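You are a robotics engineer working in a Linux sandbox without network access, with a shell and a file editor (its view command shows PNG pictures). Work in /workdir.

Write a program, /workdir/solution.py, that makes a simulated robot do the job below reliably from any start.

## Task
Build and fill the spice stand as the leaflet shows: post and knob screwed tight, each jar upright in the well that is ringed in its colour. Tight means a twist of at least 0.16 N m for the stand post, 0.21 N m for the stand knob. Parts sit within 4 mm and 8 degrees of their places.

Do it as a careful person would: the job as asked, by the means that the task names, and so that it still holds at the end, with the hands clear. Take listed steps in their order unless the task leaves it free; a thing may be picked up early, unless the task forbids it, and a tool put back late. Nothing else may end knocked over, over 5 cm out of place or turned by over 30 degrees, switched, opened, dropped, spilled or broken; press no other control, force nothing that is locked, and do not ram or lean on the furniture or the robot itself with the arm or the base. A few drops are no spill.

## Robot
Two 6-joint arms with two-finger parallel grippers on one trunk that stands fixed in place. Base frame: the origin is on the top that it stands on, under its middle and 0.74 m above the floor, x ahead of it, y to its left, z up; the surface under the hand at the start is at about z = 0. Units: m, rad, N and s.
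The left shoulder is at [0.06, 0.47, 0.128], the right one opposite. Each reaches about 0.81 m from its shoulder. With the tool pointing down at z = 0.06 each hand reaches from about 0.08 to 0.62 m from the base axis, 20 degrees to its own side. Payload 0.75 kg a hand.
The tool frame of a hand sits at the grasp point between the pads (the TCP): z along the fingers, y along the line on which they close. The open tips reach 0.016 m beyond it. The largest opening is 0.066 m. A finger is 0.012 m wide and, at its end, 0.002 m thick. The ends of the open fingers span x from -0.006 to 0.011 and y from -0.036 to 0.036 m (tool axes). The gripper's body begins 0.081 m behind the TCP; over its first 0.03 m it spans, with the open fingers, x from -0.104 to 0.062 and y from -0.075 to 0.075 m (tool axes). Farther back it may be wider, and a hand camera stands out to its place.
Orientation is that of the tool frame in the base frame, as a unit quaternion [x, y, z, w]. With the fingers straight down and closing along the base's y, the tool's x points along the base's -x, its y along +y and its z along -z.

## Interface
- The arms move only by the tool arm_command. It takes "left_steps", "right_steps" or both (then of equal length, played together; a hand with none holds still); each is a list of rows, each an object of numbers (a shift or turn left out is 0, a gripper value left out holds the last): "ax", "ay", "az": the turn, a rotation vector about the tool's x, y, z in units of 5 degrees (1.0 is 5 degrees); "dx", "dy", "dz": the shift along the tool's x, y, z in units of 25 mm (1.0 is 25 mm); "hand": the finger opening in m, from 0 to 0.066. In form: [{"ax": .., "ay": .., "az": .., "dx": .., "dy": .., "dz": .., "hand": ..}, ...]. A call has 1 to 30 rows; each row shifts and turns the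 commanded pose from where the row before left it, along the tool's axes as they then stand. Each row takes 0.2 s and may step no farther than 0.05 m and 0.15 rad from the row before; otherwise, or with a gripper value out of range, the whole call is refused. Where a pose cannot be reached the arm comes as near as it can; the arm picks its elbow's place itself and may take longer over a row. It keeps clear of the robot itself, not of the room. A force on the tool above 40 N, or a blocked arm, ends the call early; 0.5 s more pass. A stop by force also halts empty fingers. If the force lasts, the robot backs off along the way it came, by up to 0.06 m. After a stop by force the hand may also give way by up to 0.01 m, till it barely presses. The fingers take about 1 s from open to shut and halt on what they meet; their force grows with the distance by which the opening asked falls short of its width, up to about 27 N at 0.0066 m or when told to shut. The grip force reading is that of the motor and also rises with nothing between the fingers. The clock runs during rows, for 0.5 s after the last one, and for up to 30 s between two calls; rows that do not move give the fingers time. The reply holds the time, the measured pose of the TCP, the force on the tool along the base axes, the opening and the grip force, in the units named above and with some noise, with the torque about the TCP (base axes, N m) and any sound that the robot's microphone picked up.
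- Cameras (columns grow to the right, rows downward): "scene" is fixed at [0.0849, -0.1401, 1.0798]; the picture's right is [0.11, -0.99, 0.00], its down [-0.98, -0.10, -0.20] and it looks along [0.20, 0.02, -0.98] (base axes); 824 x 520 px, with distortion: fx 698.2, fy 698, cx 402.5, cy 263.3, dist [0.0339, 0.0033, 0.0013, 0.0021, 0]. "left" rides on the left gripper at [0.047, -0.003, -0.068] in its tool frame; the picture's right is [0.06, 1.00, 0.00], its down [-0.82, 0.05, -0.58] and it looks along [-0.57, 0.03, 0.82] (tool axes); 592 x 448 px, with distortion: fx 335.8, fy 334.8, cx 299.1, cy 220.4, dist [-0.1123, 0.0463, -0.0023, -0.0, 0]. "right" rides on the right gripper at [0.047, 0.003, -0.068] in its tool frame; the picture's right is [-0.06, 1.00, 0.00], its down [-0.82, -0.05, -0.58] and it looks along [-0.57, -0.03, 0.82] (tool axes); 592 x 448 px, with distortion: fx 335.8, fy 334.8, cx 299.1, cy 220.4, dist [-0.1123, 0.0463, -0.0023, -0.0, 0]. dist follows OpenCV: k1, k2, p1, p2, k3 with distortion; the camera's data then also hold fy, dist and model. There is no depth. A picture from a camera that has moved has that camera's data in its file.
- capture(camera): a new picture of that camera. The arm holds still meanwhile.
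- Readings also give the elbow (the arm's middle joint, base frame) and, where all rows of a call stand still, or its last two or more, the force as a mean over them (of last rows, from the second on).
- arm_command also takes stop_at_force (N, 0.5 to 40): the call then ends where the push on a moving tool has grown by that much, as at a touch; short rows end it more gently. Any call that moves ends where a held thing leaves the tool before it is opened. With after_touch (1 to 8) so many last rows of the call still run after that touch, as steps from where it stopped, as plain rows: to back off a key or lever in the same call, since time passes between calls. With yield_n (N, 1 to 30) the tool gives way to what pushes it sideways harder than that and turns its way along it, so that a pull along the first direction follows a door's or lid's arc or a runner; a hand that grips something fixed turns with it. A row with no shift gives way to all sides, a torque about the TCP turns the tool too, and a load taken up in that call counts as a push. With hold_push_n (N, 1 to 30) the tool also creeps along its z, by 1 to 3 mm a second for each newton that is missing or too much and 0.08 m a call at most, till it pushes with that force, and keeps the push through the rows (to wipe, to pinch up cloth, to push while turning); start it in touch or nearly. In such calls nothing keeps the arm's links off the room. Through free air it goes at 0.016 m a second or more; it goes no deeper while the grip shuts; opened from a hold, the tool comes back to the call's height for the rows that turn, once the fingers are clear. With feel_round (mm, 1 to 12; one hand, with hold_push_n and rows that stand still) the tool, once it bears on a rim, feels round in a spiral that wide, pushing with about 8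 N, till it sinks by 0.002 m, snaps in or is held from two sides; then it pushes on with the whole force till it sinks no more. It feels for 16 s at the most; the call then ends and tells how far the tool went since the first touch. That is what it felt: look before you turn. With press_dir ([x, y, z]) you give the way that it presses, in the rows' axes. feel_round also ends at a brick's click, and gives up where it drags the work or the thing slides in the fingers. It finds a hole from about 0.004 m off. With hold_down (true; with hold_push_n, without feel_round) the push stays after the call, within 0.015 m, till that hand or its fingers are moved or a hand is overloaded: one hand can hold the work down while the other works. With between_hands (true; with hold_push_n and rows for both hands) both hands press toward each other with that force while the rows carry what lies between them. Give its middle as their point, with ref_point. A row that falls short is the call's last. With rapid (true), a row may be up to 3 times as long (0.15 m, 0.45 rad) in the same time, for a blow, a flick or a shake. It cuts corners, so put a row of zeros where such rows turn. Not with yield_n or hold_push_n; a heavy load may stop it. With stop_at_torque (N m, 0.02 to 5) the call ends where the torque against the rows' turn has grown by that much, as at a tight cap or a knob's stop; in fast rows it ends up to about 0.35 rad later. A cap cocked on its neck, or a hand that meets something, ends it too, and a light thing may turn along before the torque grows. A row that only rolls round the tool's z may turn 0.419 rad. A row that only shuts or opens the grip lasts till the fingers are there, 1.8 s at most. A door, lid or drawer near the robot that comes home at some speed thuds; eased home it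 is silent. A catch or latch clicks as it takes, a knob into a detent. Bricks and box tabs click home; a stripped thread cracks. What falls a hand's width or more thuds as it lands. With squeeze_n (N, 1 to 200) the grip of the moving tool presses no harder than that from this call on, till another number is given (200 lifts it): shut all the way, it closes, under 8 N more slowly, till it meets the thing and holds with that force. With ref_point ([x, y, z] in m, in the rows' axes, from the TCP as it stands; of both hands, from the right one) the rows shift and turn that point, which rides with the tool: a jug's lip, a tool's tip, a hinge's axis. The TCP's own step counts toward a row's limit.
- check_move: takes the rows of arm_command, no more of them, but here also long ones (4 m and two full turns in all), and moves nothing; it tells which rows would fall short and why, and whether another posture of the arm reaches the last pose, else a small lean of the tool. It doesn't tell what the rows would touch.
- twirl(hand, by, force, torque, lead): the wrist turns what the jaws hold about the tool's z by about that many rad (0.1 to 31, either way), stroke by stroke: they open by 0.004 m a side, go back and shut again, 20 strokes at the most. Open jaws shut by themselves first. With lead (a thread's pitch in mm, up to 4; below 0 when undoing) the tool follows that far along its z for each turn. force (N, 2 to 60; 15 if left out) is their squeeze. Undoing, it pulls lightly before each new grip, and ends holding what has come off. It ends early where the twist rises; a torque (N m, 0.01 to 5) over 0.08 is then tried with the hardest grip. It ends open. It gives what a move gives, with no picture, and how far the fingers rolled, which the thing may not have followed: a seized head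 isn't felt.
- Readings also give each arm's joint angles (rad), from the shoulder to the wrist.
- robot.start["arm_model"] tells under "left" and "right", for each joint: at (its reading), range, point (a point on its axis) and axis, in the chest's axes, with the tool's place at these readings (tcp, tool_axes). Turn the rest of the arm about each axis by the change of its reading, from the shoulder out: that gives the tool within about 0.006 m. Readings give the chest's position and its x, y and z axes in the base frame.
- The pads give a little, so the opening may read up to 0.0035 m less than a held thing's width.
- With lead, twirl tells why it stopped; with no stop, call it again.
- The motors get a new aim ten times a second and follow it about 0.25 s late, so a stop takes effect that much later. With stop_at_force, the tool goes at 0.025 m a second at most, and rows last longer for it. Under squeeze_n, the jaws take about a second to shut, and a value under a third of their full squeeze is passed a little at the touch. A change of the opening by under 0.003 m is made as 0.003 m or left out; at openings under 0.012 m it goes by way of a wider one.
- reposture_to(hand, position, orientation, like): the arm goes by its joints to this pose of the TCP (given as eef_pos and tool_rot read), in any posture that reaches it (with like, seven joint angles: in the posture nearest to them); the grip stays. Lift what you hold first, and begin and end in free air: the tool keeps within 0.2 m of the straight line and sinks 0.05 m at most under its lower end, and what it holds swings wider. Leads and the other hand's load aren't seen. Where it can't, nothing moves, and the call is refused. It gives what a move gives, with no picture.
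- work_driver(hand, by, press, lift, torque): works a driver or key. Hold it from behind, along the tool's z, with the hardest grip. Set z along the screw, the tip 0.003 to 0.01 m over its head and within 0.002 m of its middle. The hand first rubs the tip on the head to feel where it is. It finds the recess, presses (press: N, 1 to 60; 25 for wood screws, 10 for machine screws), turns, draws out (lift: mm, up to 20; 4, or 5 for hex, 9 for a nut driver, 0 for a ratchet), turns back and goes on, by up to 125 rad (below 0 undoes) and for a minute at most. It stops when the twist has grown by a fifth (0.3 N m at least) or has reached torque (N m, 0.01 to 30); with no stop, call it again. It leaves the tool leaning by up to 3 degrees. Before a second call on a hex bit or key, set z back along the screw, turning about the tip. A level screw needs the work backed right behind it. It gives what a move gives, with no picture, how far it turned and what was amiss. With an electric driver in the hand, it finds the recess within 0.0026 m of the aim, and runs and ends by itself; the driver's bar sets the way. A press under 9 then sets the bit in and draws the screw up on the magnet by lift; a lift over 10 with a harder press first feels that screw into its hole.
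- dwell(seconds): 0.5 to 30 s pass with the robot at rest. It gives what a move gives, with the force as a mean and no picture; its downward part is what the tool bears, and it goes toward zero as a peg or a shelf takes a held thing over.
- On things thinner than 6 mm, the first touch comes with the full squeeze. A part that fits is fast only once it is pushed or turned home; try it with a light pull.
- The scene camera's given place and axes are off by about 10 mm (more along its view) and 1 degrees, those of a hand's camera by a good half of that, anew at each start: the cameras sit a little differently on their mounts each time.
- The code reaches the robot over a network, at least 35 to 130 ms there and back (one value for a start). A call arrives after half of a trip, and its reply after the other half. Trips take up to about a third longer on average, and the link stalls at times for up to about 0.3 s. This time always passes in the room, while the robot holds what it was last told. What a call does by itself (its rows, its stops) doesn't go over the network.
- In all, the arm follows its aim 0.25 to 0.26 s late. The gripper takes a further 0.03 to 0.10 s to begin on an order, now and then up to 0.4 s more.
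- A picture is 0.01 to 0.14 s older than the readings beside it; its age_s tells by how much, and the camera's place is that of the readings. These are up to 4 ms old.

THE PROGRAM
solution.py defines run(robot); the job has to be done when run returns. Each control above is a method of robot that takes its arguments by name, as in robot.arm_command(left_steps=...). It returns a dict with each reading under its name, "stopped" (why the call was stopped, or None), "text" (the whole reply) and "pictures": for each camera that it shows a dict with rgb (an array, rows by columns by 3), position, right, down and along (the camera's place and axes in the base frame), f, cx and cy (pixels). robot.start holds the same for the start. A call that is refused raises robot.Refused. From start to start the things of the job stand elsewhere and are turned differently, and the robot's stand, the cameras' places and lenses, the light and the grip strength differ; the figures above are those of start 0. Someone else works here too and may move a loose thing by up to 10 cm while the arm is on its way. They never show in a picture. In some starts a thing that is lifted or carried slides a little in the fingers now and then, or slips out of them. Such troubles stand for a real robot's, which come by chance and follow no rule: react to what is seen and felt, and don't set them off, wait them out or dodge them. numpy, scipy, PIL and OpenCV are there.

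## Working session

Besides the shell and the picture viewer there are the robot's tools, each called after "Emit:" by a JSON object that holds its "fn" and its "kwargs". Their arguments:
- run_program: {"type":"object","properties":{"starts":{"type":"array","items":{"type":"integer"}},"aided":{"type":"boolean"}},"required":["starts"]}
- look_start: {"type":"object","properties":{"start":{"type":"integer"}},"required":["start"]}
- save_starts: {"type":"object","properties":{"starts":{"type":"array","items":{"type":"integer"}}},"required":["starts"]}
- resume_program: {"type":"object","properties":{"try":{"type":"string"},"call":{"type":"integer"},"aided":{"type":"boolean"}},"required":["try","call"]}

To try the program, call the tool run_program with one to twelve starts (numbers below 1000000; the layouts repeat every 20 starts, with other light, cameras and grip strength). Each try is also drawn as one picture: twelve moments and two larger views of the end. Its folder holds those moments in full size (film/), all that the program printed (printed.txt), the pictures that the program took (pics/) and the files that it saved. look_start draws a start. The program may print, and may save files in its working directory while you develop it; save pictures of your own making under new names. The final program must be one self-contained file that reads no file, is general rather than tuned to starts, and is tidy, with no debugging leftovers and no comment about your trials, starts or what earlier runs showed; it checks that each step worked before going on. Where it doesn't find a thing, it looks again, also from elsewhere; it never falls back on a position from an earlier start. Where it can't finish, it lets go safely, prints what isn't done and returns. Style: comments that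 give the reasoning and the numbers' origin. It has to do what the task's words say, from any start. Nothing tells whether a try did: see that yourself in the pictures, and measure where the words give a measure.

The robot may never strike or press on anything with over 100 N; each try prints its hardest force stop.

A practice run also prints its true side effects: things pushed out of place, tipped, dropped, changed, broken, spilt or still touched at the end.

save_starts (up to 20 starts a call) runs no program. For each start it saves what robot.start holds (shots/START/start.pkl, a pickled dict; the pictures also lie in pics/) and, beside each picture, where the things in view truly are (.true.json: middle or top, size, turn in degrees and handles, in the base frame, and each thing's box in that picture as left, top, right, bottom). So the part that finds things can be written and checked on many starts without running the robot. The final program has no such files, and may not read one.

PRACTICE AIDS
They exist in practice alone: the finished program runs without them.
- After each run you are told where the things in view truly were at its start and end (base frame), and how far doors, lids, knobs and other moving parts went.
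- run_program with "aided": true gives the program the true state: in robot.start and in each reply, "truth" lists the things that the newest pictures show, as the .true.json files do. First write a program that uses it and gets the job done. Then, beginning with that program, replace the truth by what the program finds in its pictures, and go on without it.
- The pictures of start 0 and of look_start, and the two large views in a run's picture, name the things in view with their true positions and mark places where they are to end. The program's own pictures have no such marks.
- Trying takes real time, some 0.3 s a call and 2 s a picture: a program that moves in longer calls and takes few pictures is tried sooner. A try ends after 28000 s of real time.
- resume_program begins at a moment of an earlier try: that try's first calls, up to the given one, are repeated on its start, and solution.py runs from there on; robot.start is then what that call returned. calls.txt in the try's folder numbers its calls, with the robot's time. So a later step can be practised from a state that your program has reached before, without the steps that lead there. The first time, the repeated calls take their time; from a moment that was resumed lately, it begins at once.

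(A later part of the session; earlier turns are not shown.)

```bash
cd /workdir; ls; wc -l src/*.py; cat build.sh; cat x9.py; cat spy.py; cat sm.sh
```

```text
__pycache__
build.sh
dbg.py
dump.py
e1.py
e2.py
e3.py
e4.py
ed.py
exp.py
geo.py
kin.py
lg.sh
lib.py
m1.py
mkwhich.py
mont.py
pics
prim.py
rows.pkl
runs
shots
sm.sh
solution.py
spy.py
src
src_b
src_c
src_old
start0
t1.py
t10.py
t11.py
t12.py
t13.py
t14.py
t15.py
t16.py
t17.py
t17b.py
t18.py
t19.py
t2.py
t20.py
t21.py
t22.py
t23.py
t24.py
t25.py
t26.py
t27.py
t28.py
t29.py
t3.py
t30.py
t31.py
t32.py
t33.py
t34.py
t35.py
t36.py
t37.py
t38.py
t4.py
t5.py
t6.py
t7.py
t8.py
t9.py
tmp
v.png
v0.py
which.py
x1.py
x2.py
x3.py
x4.py
x5.py
x6.py
x7.py
x8.py
x9.py
  123 src/a_base.py
  210 src/b_parts.py
  302 src/c_vision.py
   86 src/d_linkage.py
   86 src/e_room.py
  254 src/f_arm.py
  337 src/g_lookout.py
  158 src/h_plan.py
  460 src/i_job.py
 2016 total
#!/bin/bash
cd /workdir; cat src/*.py > lib.py; cat lib.py "$@" > solution.py; python3 -m py_compile solution.py

# deliberate drops on the first carry of a part
import random
DROPPED=set(); CHANCE=lambda part: 0.4 if part in JARS.values() else 0.0
_travel=Arm.travel
def travel(self,T):
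    if self.held and self.held not in DROPPED:
        DROPPED.add(self.held); rng=random.Random(int(SPY.t*1000))
        if rng.random()<CHANCE(self.held):
            corners=[self.aim]+self.route(self.linkage.joints(T))
            path=np.vstack([self.between(a,b,0.035) for a,b in zip(corners,corners[1:])])
            k=1+int(rng.random()*0.85*len(path)); self.trim=np.zeros(3)
            self.follow(path[:k])
            self.read(self.robot.arm_command(**{self.side+'_steps':[{'hand':0.066},{}]})); self.grip(0.0)
            print('DROP',self.held.name,(self.tool()@self.in_hand)[:3,3].round(3))
            raise Trouble('dropped on purpose')
    return _travel(self,T)
Arm.travel=travel
_ms=Lookout.make_sure
def make_sure(self):
    busy=bool(self.lost); _ms(self)
    if busy: print('FALLEN',[(k.split()[0],t['centre'],t['tilt']) for k,t in SPY.truth.items() if t['tilt']>4])
Lookout.make_sure=make_sure

import pickle, time, traceback
np.set_printoptions(precision=4, suppress=True, linewidth=220)
class Spy:
    def __init__(s,robot): s.robot=robot; s.start=robot.start; s.Refused=robot.Refused; s.truth={}; s.note(robot.start); s.n=0; s.t=0; s.shots=0
    def note(s,r):
        for t in r.get('truth',[]): s.truth[t['name']]=t
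    def __getattr__(s,n):
        def f(**k):
            r=getattr(s.robot,n)(**k); s.note(r); s.n+=1; s.shots+=n=='capture'; s.t=r.get('time_s',s.t)
            odd=[l for l in r.get('text','').split('\n') if not l.startswith(('time_s','left_','right_','chest','left joints','right joints','head pan'))]
            if odd and n!='capture': print('    call',s.n,n,f't{s.t:.0f}',str(odd)[:400])
            return r
        return f
    def of(s,part):
        key=part.name.split()[0]
        c=[t for k,t in s.truth.items() if key in k.split() and 'tray' not in k and (k.endswith('jar') or k.endswith(key))]
        return c[0] if c else None
SPY=None
def err(part,T):
    t=SPY.of(part)
    if not t or T is None: return ''
    c=apply(T,{FOOT:(0,0,-0.006),TIER:(0,0,-0.01)}.get(part,(0,0,part.height/2)))
    return f"err {((c-t['centre'])*1000).round().astype(int)} tilt {lean(T)/DEG:.1f}/{t['tilt']}"+(f" yaw {bearing(T[:,0])/DEG:.1f}/{t['yaw']}" if isinstance(part,Plate) else '')
def nm(a):
    if isinstance(a,Arm): return a.side
    if hasattr(a,'name'): return a.name
    if isinstance(a,Grip): return f'tilt{-np.arctan2(a.in_hand[0,2],-a.in_hand[2,2])/DEG:.0f}'
    if isinstance(a,np.ndarray) and a.shape==(4,4): return str(a[:3,3].round(3))
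    return ''
def trace(cls,name,after=None,head=True):
    f=getattr(cls,name)
    def g(self,*a,**k):
        if head: print(f'[{SPY.n} t{SPY.t:.0f} cpu{time.process_time():.0f}]',name,*[nm(x) for x in a],flush=True)
        r=f(self,*a,**k)
        if after: after(self,r,*a)
        return r
    setattr(cls,name,g)
def a_near(self,r,view,part,*a):
    f,sh=r; print(f'      {SPY.n} near',part.name,f'shown {sh:.2f}',*( (f.hits,f'{f.share:.2f}',err(part,f.pose)) if f else ('NONE',)))
def a_any(self,f,view,part,*a):
    if f or len(a)>1: print(f'      {SPY.n} anywhere',part.name,*( (f.hits,f'{f.share:.2f}',err(part,f.pose)) if f else ('NONE',)))
def a_held(self,r,arm,view):
    print(f'      {SPY.n} held',(arm.in_hand[:3,3]*1000).round(1),arm.in_hand[:3,2].round(3),r.hits,f'{r.share:.2f}','gap',arm.gap,err(arm.held,view.tool@arm.in_hand))
def a_sight(self,r,arm,w):
    o=r[0]; print(f'    {SPY.n} sight off',(r[1][:3,:3]@o[:3,3]*1000).round(1),f'{lean(o)/DEG:.1f} deg','F',arm.reply[arm.side+'_contact_force'])
def a_seat(self,r,view,part):
    t=SPY.of(part); f=SPY.of(SEATS[part][0]); print('    SEATED',part.name,t and (t['centre'],t['tilt']),f and (f['centre'],f['yaw']))
def spy(robot):
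    global SPY
    SPY=Spy(robot)
    import sys; sys.stdout=open('log.txt','w',buffering=1)
    look=Arm.look; DUMP=open('views.pkl','wb')
    def dump(v,room,arm=None):
        pickle.dump(dict(n=SPY.n,shot=SPY.shots,lens=v.lens,pose=v.pose,tool=getattr(v,'tool',None),side=arm and arm.side,gap=arm and arm.gap,gain=arm.gain,held=arm and arm.held and arm.held.name,in_hand=arm and arm.in_hand,
            places={p.name:T for p,T in room.places.items()},stand=[p.name for p in room.stand],truth=dict(SPY.truth),mask=np.packbits(np.isnan(v.rgb[...,0]))),DUMP); DUMP.flush(); return v
    Arm.look=lambda self: dump(look(self),self.room,self)
    for n in ('install','pick','lower','put_aside','relay','recover','tighten','free_hand','post_watcher','roll_out','make_room','detour'):
        if hasattr(Job,n): trace(Job,n)
    for n in ('inspect','find','calibrate','survey'):
        if hasattr(Lookout,n): trace(Lookout,n)
    trace(Lookout,'near',a_near,False); trace(Lookout,'anywhere',a_any,False); trace(Lookout,'measure_held',a_held,False)
    trace(Job,'sight',a_sight,False); trace(Job,'check_seat',a_seat,False)
    f=globals()['fit_linkages']
    def g(s,foot):
        t=time.process_time(); r=f(s,foot); print('   calib',[len(v) for v in s.values()],round(r[1],1),err(FOOT,r[0]),[(a.linkage.offsets/DEG).round(1) for a in s],round(time.process_time()-t,1)); return r
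    globals()['fit_linkages']=g
    return SPY

def run(robot):
    robot=spy(robot)
    try: Job(robot).work()
    except Exception: traceback.print_exc(file=__import__('sys').stdout)
    print('END',SPY.n,SPY.t,SPY.shots,time.process_time())
_bm=best_move
def best_move(part,ways,end):
    m=_bm(part,ways,end)
    if 0: print('      plan',part.name,len(ways),end[:3,3].round(3),round(lean(end)/DEG),m.arm and (round(m[0]*1000),nm(m[1]),nm(m[2])))
    return m
_roll=Arm.roll
def roll(self,angle,*a,**k):
    r=_roll(self,angle,*a,**k); print(f'      {SPY.n} roll {angle:.2f} -> {self.reading[5]:.2f}',self.reply[self.side+'_ft_torque'][2],self.reply[self.side+'_contact_force'][2],self.gap,r or ''); return r
Arm.roll=roll
#!/bin/bash
# summary of a run: sm.sh 023 [lines]
for d in runs/$1_*; do echo "=== $d"; grep -E 'Trouble|DROP|FALLEN|Not in place|built|END|Traceback|Error|    call|\] find' $d/log.txt | grep -v -E 'the torque|torque against' | sed -e 's/; the commanded.*//' -e 's/ cpu[0-9]*//' | cut -c1-140 | uniq -c | sed -e 's/  */ /g' | head -${2:-14}; done
```

```bash
cd /workdir; cat src/a_base.py src/b_parts.py src/c_vision.py
```

```text
"""Build and fill the spice stand.

The leaflet's order: post onto the foot, six jars into the foot, tier onto the post, knob onto
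the post, five jars into the tier.

The arms' readings are millimetres and degrees off, so the program first calibrates each hand:
its camera against its fingers, and its joints against the coloured rings of the foot. Every part
is then found by fitting its outline to a hand camera's picture: before it is gripped, while it
is held, and after it is let go.

Lengths are in m and angles in rad. A pose is a 4 x 4 matrix. The parts' sizes and colours were
measured in the hand cameras' pictures, the gripper's in the robot's description and in pictures.
"""
import collections
import contextlib
import copy
import functools
import itertools

import cv2
import numpy as np
from scipy.optimize import least_squares
from scipy.spatial.transform import Rotation

UP = np.array([0.0, 0.0, 1.0])
DEG = np.pi / 180


class Trouble(Exception):
    """A step did not work; the message says what was seen or felt."""


# ---------------------------------------------------------------------------------------------
# Poses

def pose(rot=None, at=(0, 0, 0)):
    T = np.eye(4)
    T[:3, 3] = at
    if rot is not None:
        T[:3, :3] = rot
    return T


def shift(x=0.0, y=0.0, z=0.0):
    return pose(at=(x, y, z))


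def rot_y(a):
    return np.array([[np.cos(a), 0, np.sin(a)], [0, 1, 0], [-np.sin(a), 0, np.cos(a)]])


def rot_z(a):
    return np.array([[np.cos(a), -np.sin(a), 0], [np.sin(a), np.cos(a), 0], [0, 0, 1]])


def inverse(T):
    return pose(T[:3, :3].T, -T[:3, :3].T @ T[:3, 3])


def apply(T, points):
    return np.asarray(points) @ T[:3, :3].T + T[:3, 3]


def from_vector(x):
    """The pose of a shift x[:3] and a rotation vector x[3:]."""
    return pose(cv2.Rodrigues(np.array(x[3:], float))[0], x[:3])


def to_vector(T):
    return np.r_[T[:3, 3], Rotation.from_matrix(T[:3, :3]).as_rotvec()]


def blend(A, B, share):
    """The pose that lies this share of the way from A to B."""
    turn = to_vector(inverse(A) @ B)[3:] * share
    return pose(A[:3, :3] @ cv2.Rodrigues(turn)[0], A[:3, 3] + share * (B[:3, 3] - A[:3, 3]))


def unit(v):
    return v / (np.linalg.norm(v, axis=-1, keepdims=True) + 1e-12)


def wrap(a):
    return (a + np.pi) % (2 * np.pi) - np.pi


def bearing(v):
    return np.arctan2(v[1], v[0])


def lean(T):
    """The angle between a pose's z axis and the vertical."""
    return np.arccos(np.clip(T[2, 2], -1, 1))


def apart(A, B):
    """The distance between two poses, seen from above."""
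    return np.linalg.norm(A[:2, 3] - B[:2, 3])


def turn_onto(a, b):
    """The smallest rotation that takes the direction a to the direction b."""
    axis = np.cross(a, b) + (1e-9, 0, 0)  # Gives half a turn an axis, too.
    return cv2.Rodrigues(unit(axis) * np.arctan2(np.linalg.norm(axis), a @ b))[0]


def circle(n):
    a = np.linspace(0, 2 * np.pi, n, endpoint=False)
    return np.c_[np.cos(a), np.sin(a), np.zeros(n)]


def sphere(n):
    """Directions spread evenly all round, on a spiral of golden angles."""
    z, a = np.linspace(-1, 1, n), 137.5 * DEG * np.arange(n)
    return np.c_[np.sqrt(1 - z * z) * np.cos(a), np.sqrt(1 - z * z) * np.sin(a), z]


def facing(heading, tilt=0.0):
    """Tool axes with the fingers down and the camera looking toward `heading`; a positive
    `tilt` swings the fingertips that way too. The pads stay upright."""
    return rot_z(heading) @ rot_y(-tilt) @ np.diag([-1.0, 1.0, -1.0])


# ---------------------------------------------------------------------------------------------
# What the parts look like

# Mean RGB of each surface in the hand cameras' pictures, scaled so that the foot's white ring
# has the value of "ring".
PAINTS = {
    "green": (53, 93, 50), "white": (165, 160, 150), "red": (142, 43, 37),
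    "blue": (45, 67, 116), "yellow": (165, 138, 38), "brown": (90, 65, 46),
    "pink": (155, 95, 108), "orange": (168, 86, 37), "purple": (78, 52, 101),
    "black": (46, 45, 43), "teal": (37, 105, 103), "wood": (134, 102, 62),
    "ring": (188, 181, 169), "steel": (112, 111, 108), "finger": (32, 30, 27),
    "gloss": (57, 48, 39),  # The knob's black sides, which mirror the wood round them.
}


def tint(rgb):
    """Colour without brightness. The 6 grey levels added keep dark, grainy pixels neutral."""
    rgb = np.asarray(rgb, np.float32) + 6
    return rgb / rgb.sum(-1, keepdims=True)


def likeness(rgb, paint):
    """0 to 1: how well pixels match a paint. Colour casts move the tint by about 0.03; a sheen
    takes up to half of its strength but leaves the hue; sides are half as bright as tops."""
    paint = np.asarray(paint, np.float32)
    hue, off = tint(paint) - 1 / 3, tint(rgb) - tint(paint)
    strength = np.linalg.norm(hue, axis=-1)
    stronger = (off * unit(hue)).sum(-1)
    aside = (off * off).sum(-1) - stronger ** 2
    allowed = 0.035 + strength * np.where(stronger > 0, 0.1, 0.25)
    light = np.log((rgb.sum(-1) + 30) / (paint.sum(-1) + 30))
    light = light - np.clip(light, -0.6, 0.25)
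    return np.nan_to_num(np.exp(-0.5 * (aside / 0.035 ** 2 + (stronger / allowed) ** 2
                                        + (light / 0.35) ** 2)))


def skin_of(solids):
    """Points about 10 mm apart on the rims and sides of cylinders (radius, bottom, top)."""
    return np.vstack([r * circle(max(int(r / 0.0016), 4)) + z * UP for r, low, high in solids
                      for z in np.linspace(low, high, 2 + int((high - low) / 0.015))])


# Each model below tells, for an eye at a given place in its frame, the edges that show: points
# on them, their directions, the direction into the painted side, and that side's paint. A part's
# `solids` are the cylinders that enclose it.

class Plate:
    """A round plate with ringed wells. Its frame is in the middle of its top face, turned as in
    the leaflet's view from above."""
    RING_IN, RING_OUT = 0.0232, 0.0284
    behind = PAINTS["wood"]

    def __init__(self, name, colours, first, pitch, radius, height, depth, stud=0.0):
        self.name, self.colours = name, colours
        self.radius, self.height, self.depth, self.stud = radius, height, depth, stud
        self.solids = [(radius, -height, 0.0), (0.004, 0.0, stud)]
        self.middle = np.zeros(3)
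        self.skin = skin_of(self.solids)
        self.wells = dict(zip(colours, pitch * circle(len(colours)) @ rot_z(first).T))

    def edges(self, eye):
        out = np.tile(circle(48), (len(self.colours), 1))
        middles = np.repeat(list(self.wells.values()), 48, axis=0)
        paints = np.repeat([PAINTS[c] for c in self.colours], 48, axis=0)
        return middles + self.RING_OUT * out, np.cross(UP, out), -out, paints


class Turned:
    """A part that is round about its z axis, with its frame in the middle of its underside.
    `outline` runs from the bottom up as (radius, height, paint of the face that follows), in mm;
    glass and faces of no fixed look have no paint."""
    behind = None

    def __init__(self, name, outline):
        self.name = name
        self.corners = np.array([(r, z) for r, z, _ in outline]) / 1000
        self.paints = [paint for _, _, paint in outline]
        self.radius, self.height = self.corners.max(axis=0)
        self.middle = 0.6 * self.height * UP  # Of what is painted, and so of what a fit rests on.
        self.solids = []
        for (r0, z0), (r1, z1) in zip(self.corners, self.corners[1:]):
            if z1 > z0 and self.solids and abs(self.solids[-1][0] - r0) < 0.001:
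                self.solids[-1][2] = z1
            elif z1 > z0:
                self.solids.append([max(r0, r1), z0, z1])
        self.skin = skin_of(self.solids)

    def radius_at(self, z):
        r, h = self.corners.T
        return np.interp(z, h + 1e-7 * np.arange(len(h)), r, left=0, right=0)

    def hides(self, points, eye):
        """Whether the part stands between these points and the eye."""
        steps = np.arange(0.001, 0.12, 0.002)[:, None]
        way = points[:, None] + steps * unit(eye - points)[:, None]
        inside = np.hypot(way[..., 0], way[..., 1]) < self.radius_at(way[..., 2]) - 0.0003
        return inside.any(axis=1)

    def faces(self, eye, n):
        """For each face: points round its two ends, and which of them look toward the eye."""
        out = circle(n) @ rot_z(bearing(eye)).T
        for (r0, z0), (r1, z1), paint in zip(self.corners, self.corners[1:], self.paints):
            low, high = r0 * out + z0 * UP, r1 * out + z1 * UP
            front = (((z1 - z0) * out + (r0 - r1) * UP) * (eye - low)).sum(axis=1) > 0
            yield low, high, front, paint

    def edges(self, eye, n=48):
        found = []
        faces = list(self.faces(eye, n))
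        for face, next_face in zip(faces, faces[1:]):
            rim = face[1]
            for (low, high, front, paint), other, sign in ((face, next_face, -1),
                                                           (next_face, face, 1)):
                # A rim shows where the next face is turned away or has another paint, and all
                # round a level face, which takes the light differently.
                shows = front & (~other[2] | (other[3] != paint) | (low[0, 2] == high[0, 2]))
                if paint and shows.any():
                    found.append((rim[shows], unit(np.cross(UP, rim))[shows],
                                  sign * unit(high - low)[shows], paint))
        far = np.hypot(eye[0], eye[1])
        for (r0, z0), (r1, z1), paint in zip(self.corners, self.corners[1:], self.paints):
            if paint and r0 == r1 and far > 1.05 * r0:
                z = np.arange(z0 + 0.0015, z1 - 0.001, 0.12 / n)[:, None]
                for sign in (1, -1):
                    out = rot_z(bearing(eye) + sign * np.arccos(r0 / far))[:, 0]
                    found.append((r0 * out + z * UP, 0 * z + UP, 0 * z - out, paint))
        points, along, inward = (np.vstack([f[i] for f in found]) for i in range(3))
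        paints = np.vstack([np.tile(PAINTS[f[3]], (len(f[0]), 1)) for f in found])
        seen = ~self.hides(points, eye)
        return points[seen], along[seen], inward[seen], paints[seen]

    def patches(self, eye):
        """Points in the middle of the painted faces that show, and their paints."""
        found = [(low[front] + share * (high - low)[front], paint)
                 for low, high, front, paint in self.faces(eye, 10) for share in (0.25, 0.75)
                 if paint and np.linalg.norm(high[0] - low[0]) > 0.009]
        points = np.vstack([f[0] for f in found])
        paints = np.vstack([np.tile(PAINTS[f[1]], (len(f[0]), 1)) for f in found])
        seen = ~self.hides(points, eye)
        return points[seen], paints[seen]


class Fingers:
    """The two fingers at a given opening, in the tool frame. Each is a wedge that widens and
    thickens from its tip back; its inner face slopes away from the middle."""
    TIP = 0.0146
    middle, behind = np.zeros(3), None

    def __init__(self, gap):
        self.gap = gap

    def section(self, back, side):
        """One finger's corners this far back from its tip: inner far, inner near, outer near,
        outer far (near is the camera's side)."""
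        far, near = -0.0011 - 0.361 * back, 0.0088 + 0.202 * back
        inner = self.gap / 2 - 0.0001 + 0.102 * back
        outer = self.gap / 2 + min(0.0018 + 0.441 * back, 0.030)
        return np.array([(x, side * y, self.TIP - back) for x, y in
                         ((far, inner), (near, inner), (near, outer), (far, outer))])

    def wedge(self, side):
        return np.vstack([self.section(back, side) for back in np.arange(0, 0.07, 0.006)])

    def edges(self, eye):
        found = []
        for side in (1, -1):
            tip, back = self.section(0, side), self.section(0.045, side)
            for a, b, inward, n in ((tip[0], back[0], (0, side, 0), 20),
                                    (tip[0], tip[1], (0, side, 0), 10),
                                    (tip[2], back[2], (-1, 0, 0), 20)):
                share = np.linspace(0.1, 0.9, n)[:, None]
                found.append((a + share * (b - a), 0 * share + unit(b - a), 0 * share + inward))
        points, along, inward = (np.vstack([f[i] for f in found]) for i in range(3))
        return points, along, inward, np.tile(PAINTS["finger"], (len(points), 1))


FOOT = Plate("foot", ("green", "white", "red", "blue", "yellow", "brown"), first=0.0,
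             pitch=0.066, radius=0.098, height=0.028, depth=0.018, stud=0.016)
TIER = Plate("tier", ("pink", "orange", "purple", "black", "teal"), first=18 * DEG,
             pitch=0.057, radius=0.088, height=0.020, depth=0.014)
POST = Turned("post", [(0, 0, None), (12.5, 0, "wood"), (12.5, 101, None), (21, 101, "steel"),
                       (21, 105, "steel"), (4, 105, None), (4, 139, None), (0, 139, None)])
KNOB = Turned("knob", [(0, 0, "black"), (11, 0, "gloss"), (11, 21, "black"), (16, 21, "gloss"),
                       (16, 34, "black"), (13, 37, "black"), (0, 37, None)])


def spice_jar(colour):
    # From the bottom up: glass, label, glass, lid. The salt looks the same as its label.
    glass = colour if colour == "white" else None
    return Turned(colour + " jar", [
        (0, 0, None), (17.5, 0, glass), (20, 2.5, glass), (20, 19.6, colour), (20, 53.2, glass),
        (19.8, 60.3, colour), (19.8, 75.5, colour), (18.8, 76.5, colour), (0, 76.5, None)])


JARS = {colour: spice_jar(colour) for colour in FOOT.colours + TIER.colours}

# For each part: the plate that it goes on, its place in that plate's frame, and how far above
# that place it first meets the stud or the well's rim.
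SEATS = {POST: (FOOT, np.eye(4), FOOT.stud),
         TIER: (FOOT, shift(z=0.105 + TIER.height), 0.034),
         KNOB: (TIER, np.eye(4), 0.014)}
SEATS.update({JARS[colour]: (plate, shift(*(well - plate.depth * UP)), plate.depth)
              for plate in (FOOT, TIER) for colour, well in plate.wells.items()})
STEPS = [[POST], [JARS[c] for c in FOOT.colours], [TIER], [KNOB], [JARS[c] for c in TIER.colours]]


def names(parts):
    return ", ".join(sorted(part.name for part in parts))


# ---------------------------------------------------------------------------------------------
# Finding and measuring parts in pictures

class View:
    """One picture. `pose` is the camera's, with x to the right, y down and z along the view."""

    def __init__(self, picture, gain=1.0):
        self.lens = {k: picture[k] for k in ("f", "fy", "cx", "cy", "dist")}
        self.rgb = cv2.GaussianBlur((picture["rgb"] * gain).astype(np.float32), (0, 0), 0.6)
        u, _, v = np.linalg.svd(np.array([picture[k] for k in ("right", "down", "along")]).T)
        self.pose = pose(u @ v, picture["position"])

    def project(self, points):
        """Pixels of points given in the camera's frame; those far out of view land outside."""
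        depth = np.maximum(points[..., 2], 1e-3)
        x, y = np.clip(points[..., 0] / depth, -2, 2), np.clip(points[..., 1] / depth, -2, 2)
        k1, k2, p1, p2, k3 = self.lens["dist"]
        r = x * x + y * y
        gain = np.polyval([k3, k2, k1, 1], np.minimum(r, 2))
        u = x * gain + 2 * p1 * x * y + p2 * (r + 2 * x * x)
        v = y * gain + p1 * (r + 2 * y * y) + 2 * p2 * x * y
        return np.stack([self.lens["cx"] + self.lens["f"] * u,
                         self.lens["cy"] + self.lens["fy"] * v], axis=-1)

    def pixels(self, points):
        return self.project(apply(inverse(self.pose), points))

    def colours(self, pixels, image=None):
        """The picture at these pixels (rows by columns by 2); NaN where nothing can be seen."""
        return cv2.remap(self.rgb if image is None else image, pixels.astype(np.float32), None,
                         cv2.INTER_LINEAR, borderValue=(np.nan,) * 4)

    def shows(self, points):
        """The share of these points that lie in the picture and are not blotted out."""
        return np.isfinite(self.colours(self.pixels(points)[None])[..., 0]).mean()

    def without(self, things):
        """A copy with convex things, each given by points on it, blotted out: their edges then
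        mislead no fit, and what they hide is not missed."""
        mask = np.zeros(self.rgb.shape[:2], np.uint8)
        for points in things:
            points = apply(inverse(self.pose), points)
            points = points[points[:, 2] > 0.005]
            if len(points):
                corners = self.project(points).round().astype(np.int32)
                cv2.fillConvexPoly(mask, cv2.convexHull(corners), 1)
        view = copy.copy(self)
        view.rgb = self.rgb.copy()
        view.rgb[cv2.dilate(mask, np.ones((5, 5), np.uint8)) > 0] = np.nan
        return view


def edge_pixels(view, to_camera, points, along, inward):
    """Where edge points fall in the picture, and the normals there, away from the paint."""
    at = view.project(to_camera(points))
    along = unit(view.project(to_camera(points + 1e-4 * along)) - at)
    normal = np.stack([-along[..., 1], along[..., 0]], axis=-1)
    inward = view.project(to_camera(points + 1e-3 * inward)) - at
    return at, normal * -np.sign((normal * inward).sum(-1, keepdims=True))


def nearest_edges(view, at, normal, reach, paints, behind):
    """Look up to `reach` pixels along each normal for a step with the right paint on its inner
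    side. Gives each step's offset, its merit (0 to 1), and whether that place was in sight."""
    s = np.arange(-reach - 2.5, reach + 2.6, 0.5)
    line = at[:, None] + s[:, None] * normal[:, None]
    across = (normal[:, ::-1] * (1, -1))[:, None]
    rgb = sum(view.colours(line + k * across) for k in (-1, 0, 1)) / 3
    step = np.nan_to_num(np.linalg.norm(rgb[:, 4:] - rgb[:, :-4], axis=2))[:, 2:-2]
    before, here, after = step[:, :-2], step[:, 1:-1], step[:, 2:]
    inner, outer, s = rgb[:, 1:-9], rgb[:, 9:-1], s[5:-5]
    # A step of a tenth of the brightness is a full edge: grain stays below a third of that.
    contrast = np.minimum(here / (0.05 * np.linalg.norm(inner + outer, axis=2) + 4), 1)
    merit = ((here > before) & (here >= after)) * contrast ** 2 * likeness(inner, paints[:, None])
    if behind is not None:
        merit *= np.sqrt(likeness(outer, behind))
    merit = np.nan_to_num(merit)
    best = np.arange(len(at)), (merit * np.exp(-0.5 * (s / reach) ** 2)).argmax(axis=1)
    vertex = (before - after)[best] / ((before - 2 * here + after)[best] - 1e-6)
    in_sight = np.isfinite(rgb[:, len(s) // 2 + 2:len(s) // 2 + 9, 0]).all(axis=1)
    return s[best[1]] + 0.25 * vertex, merit[best], in_sight


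class Fit:
    """A model's pose in a picture: how many of its edge points in sight were met and missed,
    and the covariance of the pose in the model's own frame."""

    def __init__(self, T, hits=0, misses=1000, covariance=None):
        self.pose, self.hits, self.covariance = T, hits, covariance
        self.share, self.score = hits / (hits + misses), hits - misses


def fit_edges(view, model, guess, spread, reaches):
    """Draw the model's edges onto the picture's, looking this many pixels far in each round.
    `spread` tells how far each of the six pose values may be from the guess, in the model's
    frame."""
    start, spread, x = inverse(view.pose) @ guess, np.array(spread, float), np.zeros(6)
    # An edge is met within a pixel or, from close by, within the models' accuracy of 0.35 mm.
    close = max(1.0, 0.00035 * view.lens["f"] / np.linalg.norm(apply(start, model.middle)))
    for reach in np.maximum(reaches, 1.5 * close):
        T = start @ from_vector(x)
        points, along, inward, paints = model.edges(inverse(T)[:3, 3])
        at, normal = edge_pixels(view, lambda p: apply(T, p), points, along, inward)
        offset, merit, in_sight = nearest_edges(view, at, normal, np.round(2 * reach) / 2,
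                                                paints, model.behind)
        met = merit > 0.15
        if met.sum() < 12:
            return Fit(guess)
        points, normal, seen = points[met], normal[met], (at + offset[:, None] * normal)[met]

        def misses(x):
            return ((view.project(apply(start @ from_vector(x), points)) - seen) * normal).sum(1)

        miss = misses(x)
        slope = np.array([misses(x + 1e-5 * e) - miss for e in np.eye(6)]).T / 1e-5
        change = np.zeros(6)
        for width in (reach, reach / 2, reach / 3, reach / 4):
            # Neighbouring points share their errors, so each counts as good to 1 px only.
            weight = np.sqrt(merit[met]) / (1 + ((miss + slope @ change) / width) ** 2)
            knowledge = (slope.T * weight) @ slope + np.diag(spread ** -2)
            change = -np.linalg.solve(knowledge, (slope.T * weight) @ miss + x / spread ** 2)
        x = x + change
    hits = int((abs(misses(x)) < close).sum())
    return Fit(guess @ from_vector(x), hits, max(in_sight.sum() - hits, 1),
               np.linalg.inv(knowledge))


def find_fingers(view, gap, guess):
    """Fit the tool frame to the dark fingers. The camera may sit 15 mm off its given place."""
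    fingers = Fingers(gap)
    shifts = np.array(list(itertools.product(np.arange(-0.018, 0.019, 0.002), repeat=3)))
    T = inverse(view.pose) @ guess
    at, normal = edge_pixels(view, lambda p: apply(T, p + shifts[:, None]), *fingers.edges(None)[:3])
    light = np.log(view.rgb.sum(axis=2) + 30)
    # A grid step is about 7 px in the picture.
    steps = view.colours(at + 5 * normal, light) - view.colours(at - 5 * normal, light)
    ratings = np.clip(np.nan_to_num(steps), -0.5, 0.5).mean(axis=1)
    return max((fit_edges(view, fingers, guess @ shift(*s), [0.01] * 3 + [0.008] * 3, (9, 6, 3, 1.5))
                for s in shifts[np.argsort(-ratings)[:4]]), key=lambda f: f.hits)


def ring_candidates(top, colour, cell):
    """The likeliest middles (cell indices, merit) of a ring in a picture taken as from above."""
    off = np.nan_to_num(tint(top) - tint(PAINTS["wood"]))
    paint = tint(PAINTS[colour]) - tint(PAINTS["wood"])
    length = np.linalg.norm(paint)
    # A thin ring blurs into the wood round it: rate each pixel as a mixture of the two.
    along = off @ (paint / length)
    aside = (off ** 2).sum(-1) - along ** 2
    share = np.clip(along / length, 0, 1) * np.exp(-0.5 * aside / (0.025 + 0.15 * length) ** 2)
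    share = np.pad(share, 20)
    widened = cv2.dilate(share, np.ones((3, 3)))

    def moved(image, by):
        i, j = 20 + np.round(by[:2] / cell).astype(int)
        return image[i:i + top.shape[0], j:j + top.shape[1]]

    # In each direction the paint must be on the ring and neither inside nor outside it.
    merit = sum(np.clip(moved(widened, 0.0258 * d) - 0.1 - np.maximum(
        moved(share, 0.017 * d), moved(share, 0.034 * d)), 0, 0.3) for d in circle(16)) / 4.8
    merit = cv2.GaussianBlur(merit, (0, 0), 1)
    peaks = np.argwhere((merit == cv2.dilate(merit, np.ones((15, 15)))) & (merit > 0.2))
    return sorted(((p, merit[tuple(p)]) for p in peaks), key=lambda c: -c[1])[:4]


def find_plate(view, plate, height, region):
    """Search a region (x from, x to, y from, y to) for a level plate with its top at about this
    height. The vivid rings give the guess; all the rings give the fit."""
    cell = 0.002
    x, y = np.meshgrid(np.arange(*region[:2], cell), np.arange(*region[2:], cell), indexing="ij")
    top = view.colours(view.pixels(np.stack([x, y, 0 * x + height], axis=-1)))
    rings = [(complex(*plate.wells[c][:2]), complex(x[tuple(p)], y[tuple(p)]), merit)
             for c in plate.colours if c not in ("white", "black", "brown")
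             for p, merit in ring_candidates(top, c, cell)]
    guesses = {}
    for (well_a, seen_a, _), (well_b, seen_b, _) in itertools.combinations(rings, 2):
        turn = (seen_b - seen_a) / (well_b - well_a) if well_a != well_b else 0
        if 0.8 < abs(turn) < 1.25:
            middle = seen_a - turn * well_a
            agree = tuple(r for r in rings if abs(middle + turn * r[0] - r[1]) < 0.012)
            guesses[agree] = pose(rot_z(np.angle(turn)), (middle.real, middle.imag, height))
    fits = [Fit(None)]
    for agree in sorted(guesses, key=lambda g: -sum(r[2] ** 2 for r in g))[:3]:
        wells = np.array([(r[0].real, r[0].imag, 0) for r in agree])
        seen = view.pixels([(r[1].real, r[1].imag, height) for r in agree])

        def misses(v):
            drawn = view.pixels(apply(guesses[agree] @ from_vector(v), wells))
            return np.r_[(drawn - seen).ravel(), v[2] / 0.02, v[3:5] / 0.04]

        guess = guesses[agree] @ from_vector(least_squares(misses, np.zeros(6)).x)
        fits.append(fit_edges(view, plate, guess, [0.03] * 3 + [0.1] * 3, (8, 5, 3, 2, 1.5)))
    return max(fits, key=lambda f: f.hits)


def colour_gain(sightings):
    """The gains for red, green and blue that undo a camera's brightness and cast, from pairs of
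    a view and the foot's pose."""
    ring = FOOT.wells["white"] + 0.0258 * circle(24)
    seen = [view.colours(view.pixels(apply(T, ring))[None]) for view, T in sightings]
    return PAINTS["ring"] / np.nanmedian(seen, axis=(0, 1, 2))


def edge_maps(view, scale):
    """The picture at a smaller scale, and its edges (0 to 1) in eight directions, spread by a
    pixel so that a guess which is half a grid step off still meets them."""
    small = cv2.resize(view.rgb, None, fx=scale, fy=scale, interpolation=cv2.INTER_AREA)
    light = np.log(small + 20)
    du, dv = (np.nan_to_num(cv2.Sobel(light, -1, *d)) / 4 for d in ((1, 0), (0, 1)))
    maps = []
    for c, s, _ in circle(16)[:8]:
        across = np.linalg.norm(c * du + s * dv, axis=2)
        along = np.linalg.norm(s * du - c * dv, axis=2)
        maps.append(cv2.dilate(np.clip((across - 2 * along - 0.03) / 0.12, 0, 1), np.ones((3, 3))))
    return small, np.array(maps)


def rate_guesses(view, part, feet, axes, step):
    """Rate (0 to 1) many guesses of a turned part's place and axis by their edges and paint."""
    to_camera = inverse(view.pose)
    feet, axes = apply(to_camera, feet), axes @ to_camera[:3, :3].T
    middles = feet + axes * part.height / 2
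    distance = np.linalg.norm(middles, axis=1)
    scale = min(1.0, 2.2 * np.median(distance) / (step * view.lens["f"]))
    small, maps = edge_maps(view, scale)
    ratings = np.zeros(len(feet))
    in_view = (abs(view.project(middles) / view.rgb.shape[1::-1] - 0.5) < 0.6).all(axis=1)
    # The part looks the same from all round, so guesses seen at one elevation share one outline.
    rise = -(middles * axes).sum(axis=1) / distance
    toward = unit(-middles - (rise * distance)[:, None] * axes)
    frames = np.stack([toward, np.cross(axes, toward), axes], axis=1)
    band = np.round(np.arcsin(np.clip(rise, -1, 1)) / (8 * DEG))
    groups = [np.flatnonzero(in_view & (band == b)) for b in np.unique(band[in_view])]
    for k in (group[i:i + 3000] for group in groups for i in range(0, len(group), 3000)):
        b = band[k[0]]
        eye = np.median(distance[k]) * rot_y(-b * 8 * DEG)[:, 0] + UP * part.height / 2

        def placed(points):
            return feet[k, None] + points @ frames[k]

        points, paints = part.patches(eye)
        if len(points) < 2:
            continue
        rgb = view.colours((view.project(placed(points)) + 0.5) * scale - 0.5, small)
        # A few unseen points are always counted, so that a sliver of a part can't rate well.
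        paint = likeness(rgb, paints).sum(axis=1) / (np.isfinite(rgb[..., 0]).sum(axis=1) + 3)
        k, paint = k[paint > 0.2], paint[paint > 0.2]
        if len(k):
            at, normal = edge_pixels(view, placed, *part.edges(eye, 24)[:3])
            at = (at + 0.5) * scale - 0.5
            seen = np.isfinite(view.colours(at, small)[..., 0])
            u, v = np.clip(at.round(), 0, np.array(small.shape[1::-1]) - 1).astype(int).T
            way = np.round(np.arctan2(normal[..., 1], normal[..., 0]) / (np.pi / 8)).astype(int)
            edges = (maps[way.T % 8, v, u].T * seen).sum(axis=1) / (seen.sum(axis=1) + 8)
            ratings[k] = edges * np.sqrt(paint)
    return ratings


def paint_fits(view, part, T):
    """Whether the faces of a part at this pose show its paint, and no other jar's better. From
    under 0.15 m the hand shades a part too much for that comparison."""
    eye = apply(inverse(T), view.pose[:3, 3])
    points, paints = part.patches(eye)
    if len(points) < 3:
        return False
    rgb = view.colours(view.pixels(apply(T, points))[None])[0]
    seen = np.isfinite(rgb[:, 0])
    if seen.sum() < 3:
        return False
    own = likeness(rgb[seen], paints[seen]).mean()
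    rivals = JARS if np.linalg.norm(eye - part.middle) > 0.15 else ()
    return own > 0.2 and all(likeness(rgb[seen], PAINTS[c]).mean() < 1.3 * own for c in rivals)


def find_turned(view, part, feet, axes, step, spread, expected=None):
    """The best fit of a turned part from its expected pose and from guesses that lie about
    `step` apart, or None."""
    def guesses():
        if expected is not None:
            yield expected
        ratings = rate_guesses(view, part, feet, axes, step)
        tops = feet + part.height * axes
        for _ in range(5):
            k = ratings.argmax()
            if ratings[k] < 0.15:
                return
            yield pose(turn_onto(UP, axes[k]), feet[k])
            ratings[np.maximum(np.linalg.norm(feet - feet[k], axis=1),
                               np.linalg.norm(tops - tops[k], axis=1)) < 1.6 * step] = 0

    fits = []
    for guess in guesses():
        distance = np.linalg.norm(apply(guess, part.middle) - view.pose[:3, 3])
        reach = max(3.0, step * view.lens["f"] / distance)
        fit = fit_edges(view, part, guess, spread, (reach, reach / 2 + 1, 3, 2, 1.5))
        if fit.hits >= 25 and paint_fits(view, part, fit.pose):
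            fits.append(fit)
            if fit.share > 0.85 and fit.hits > 60:
                break
    return max(fits, key=lambda f: f.score, default=None)
```

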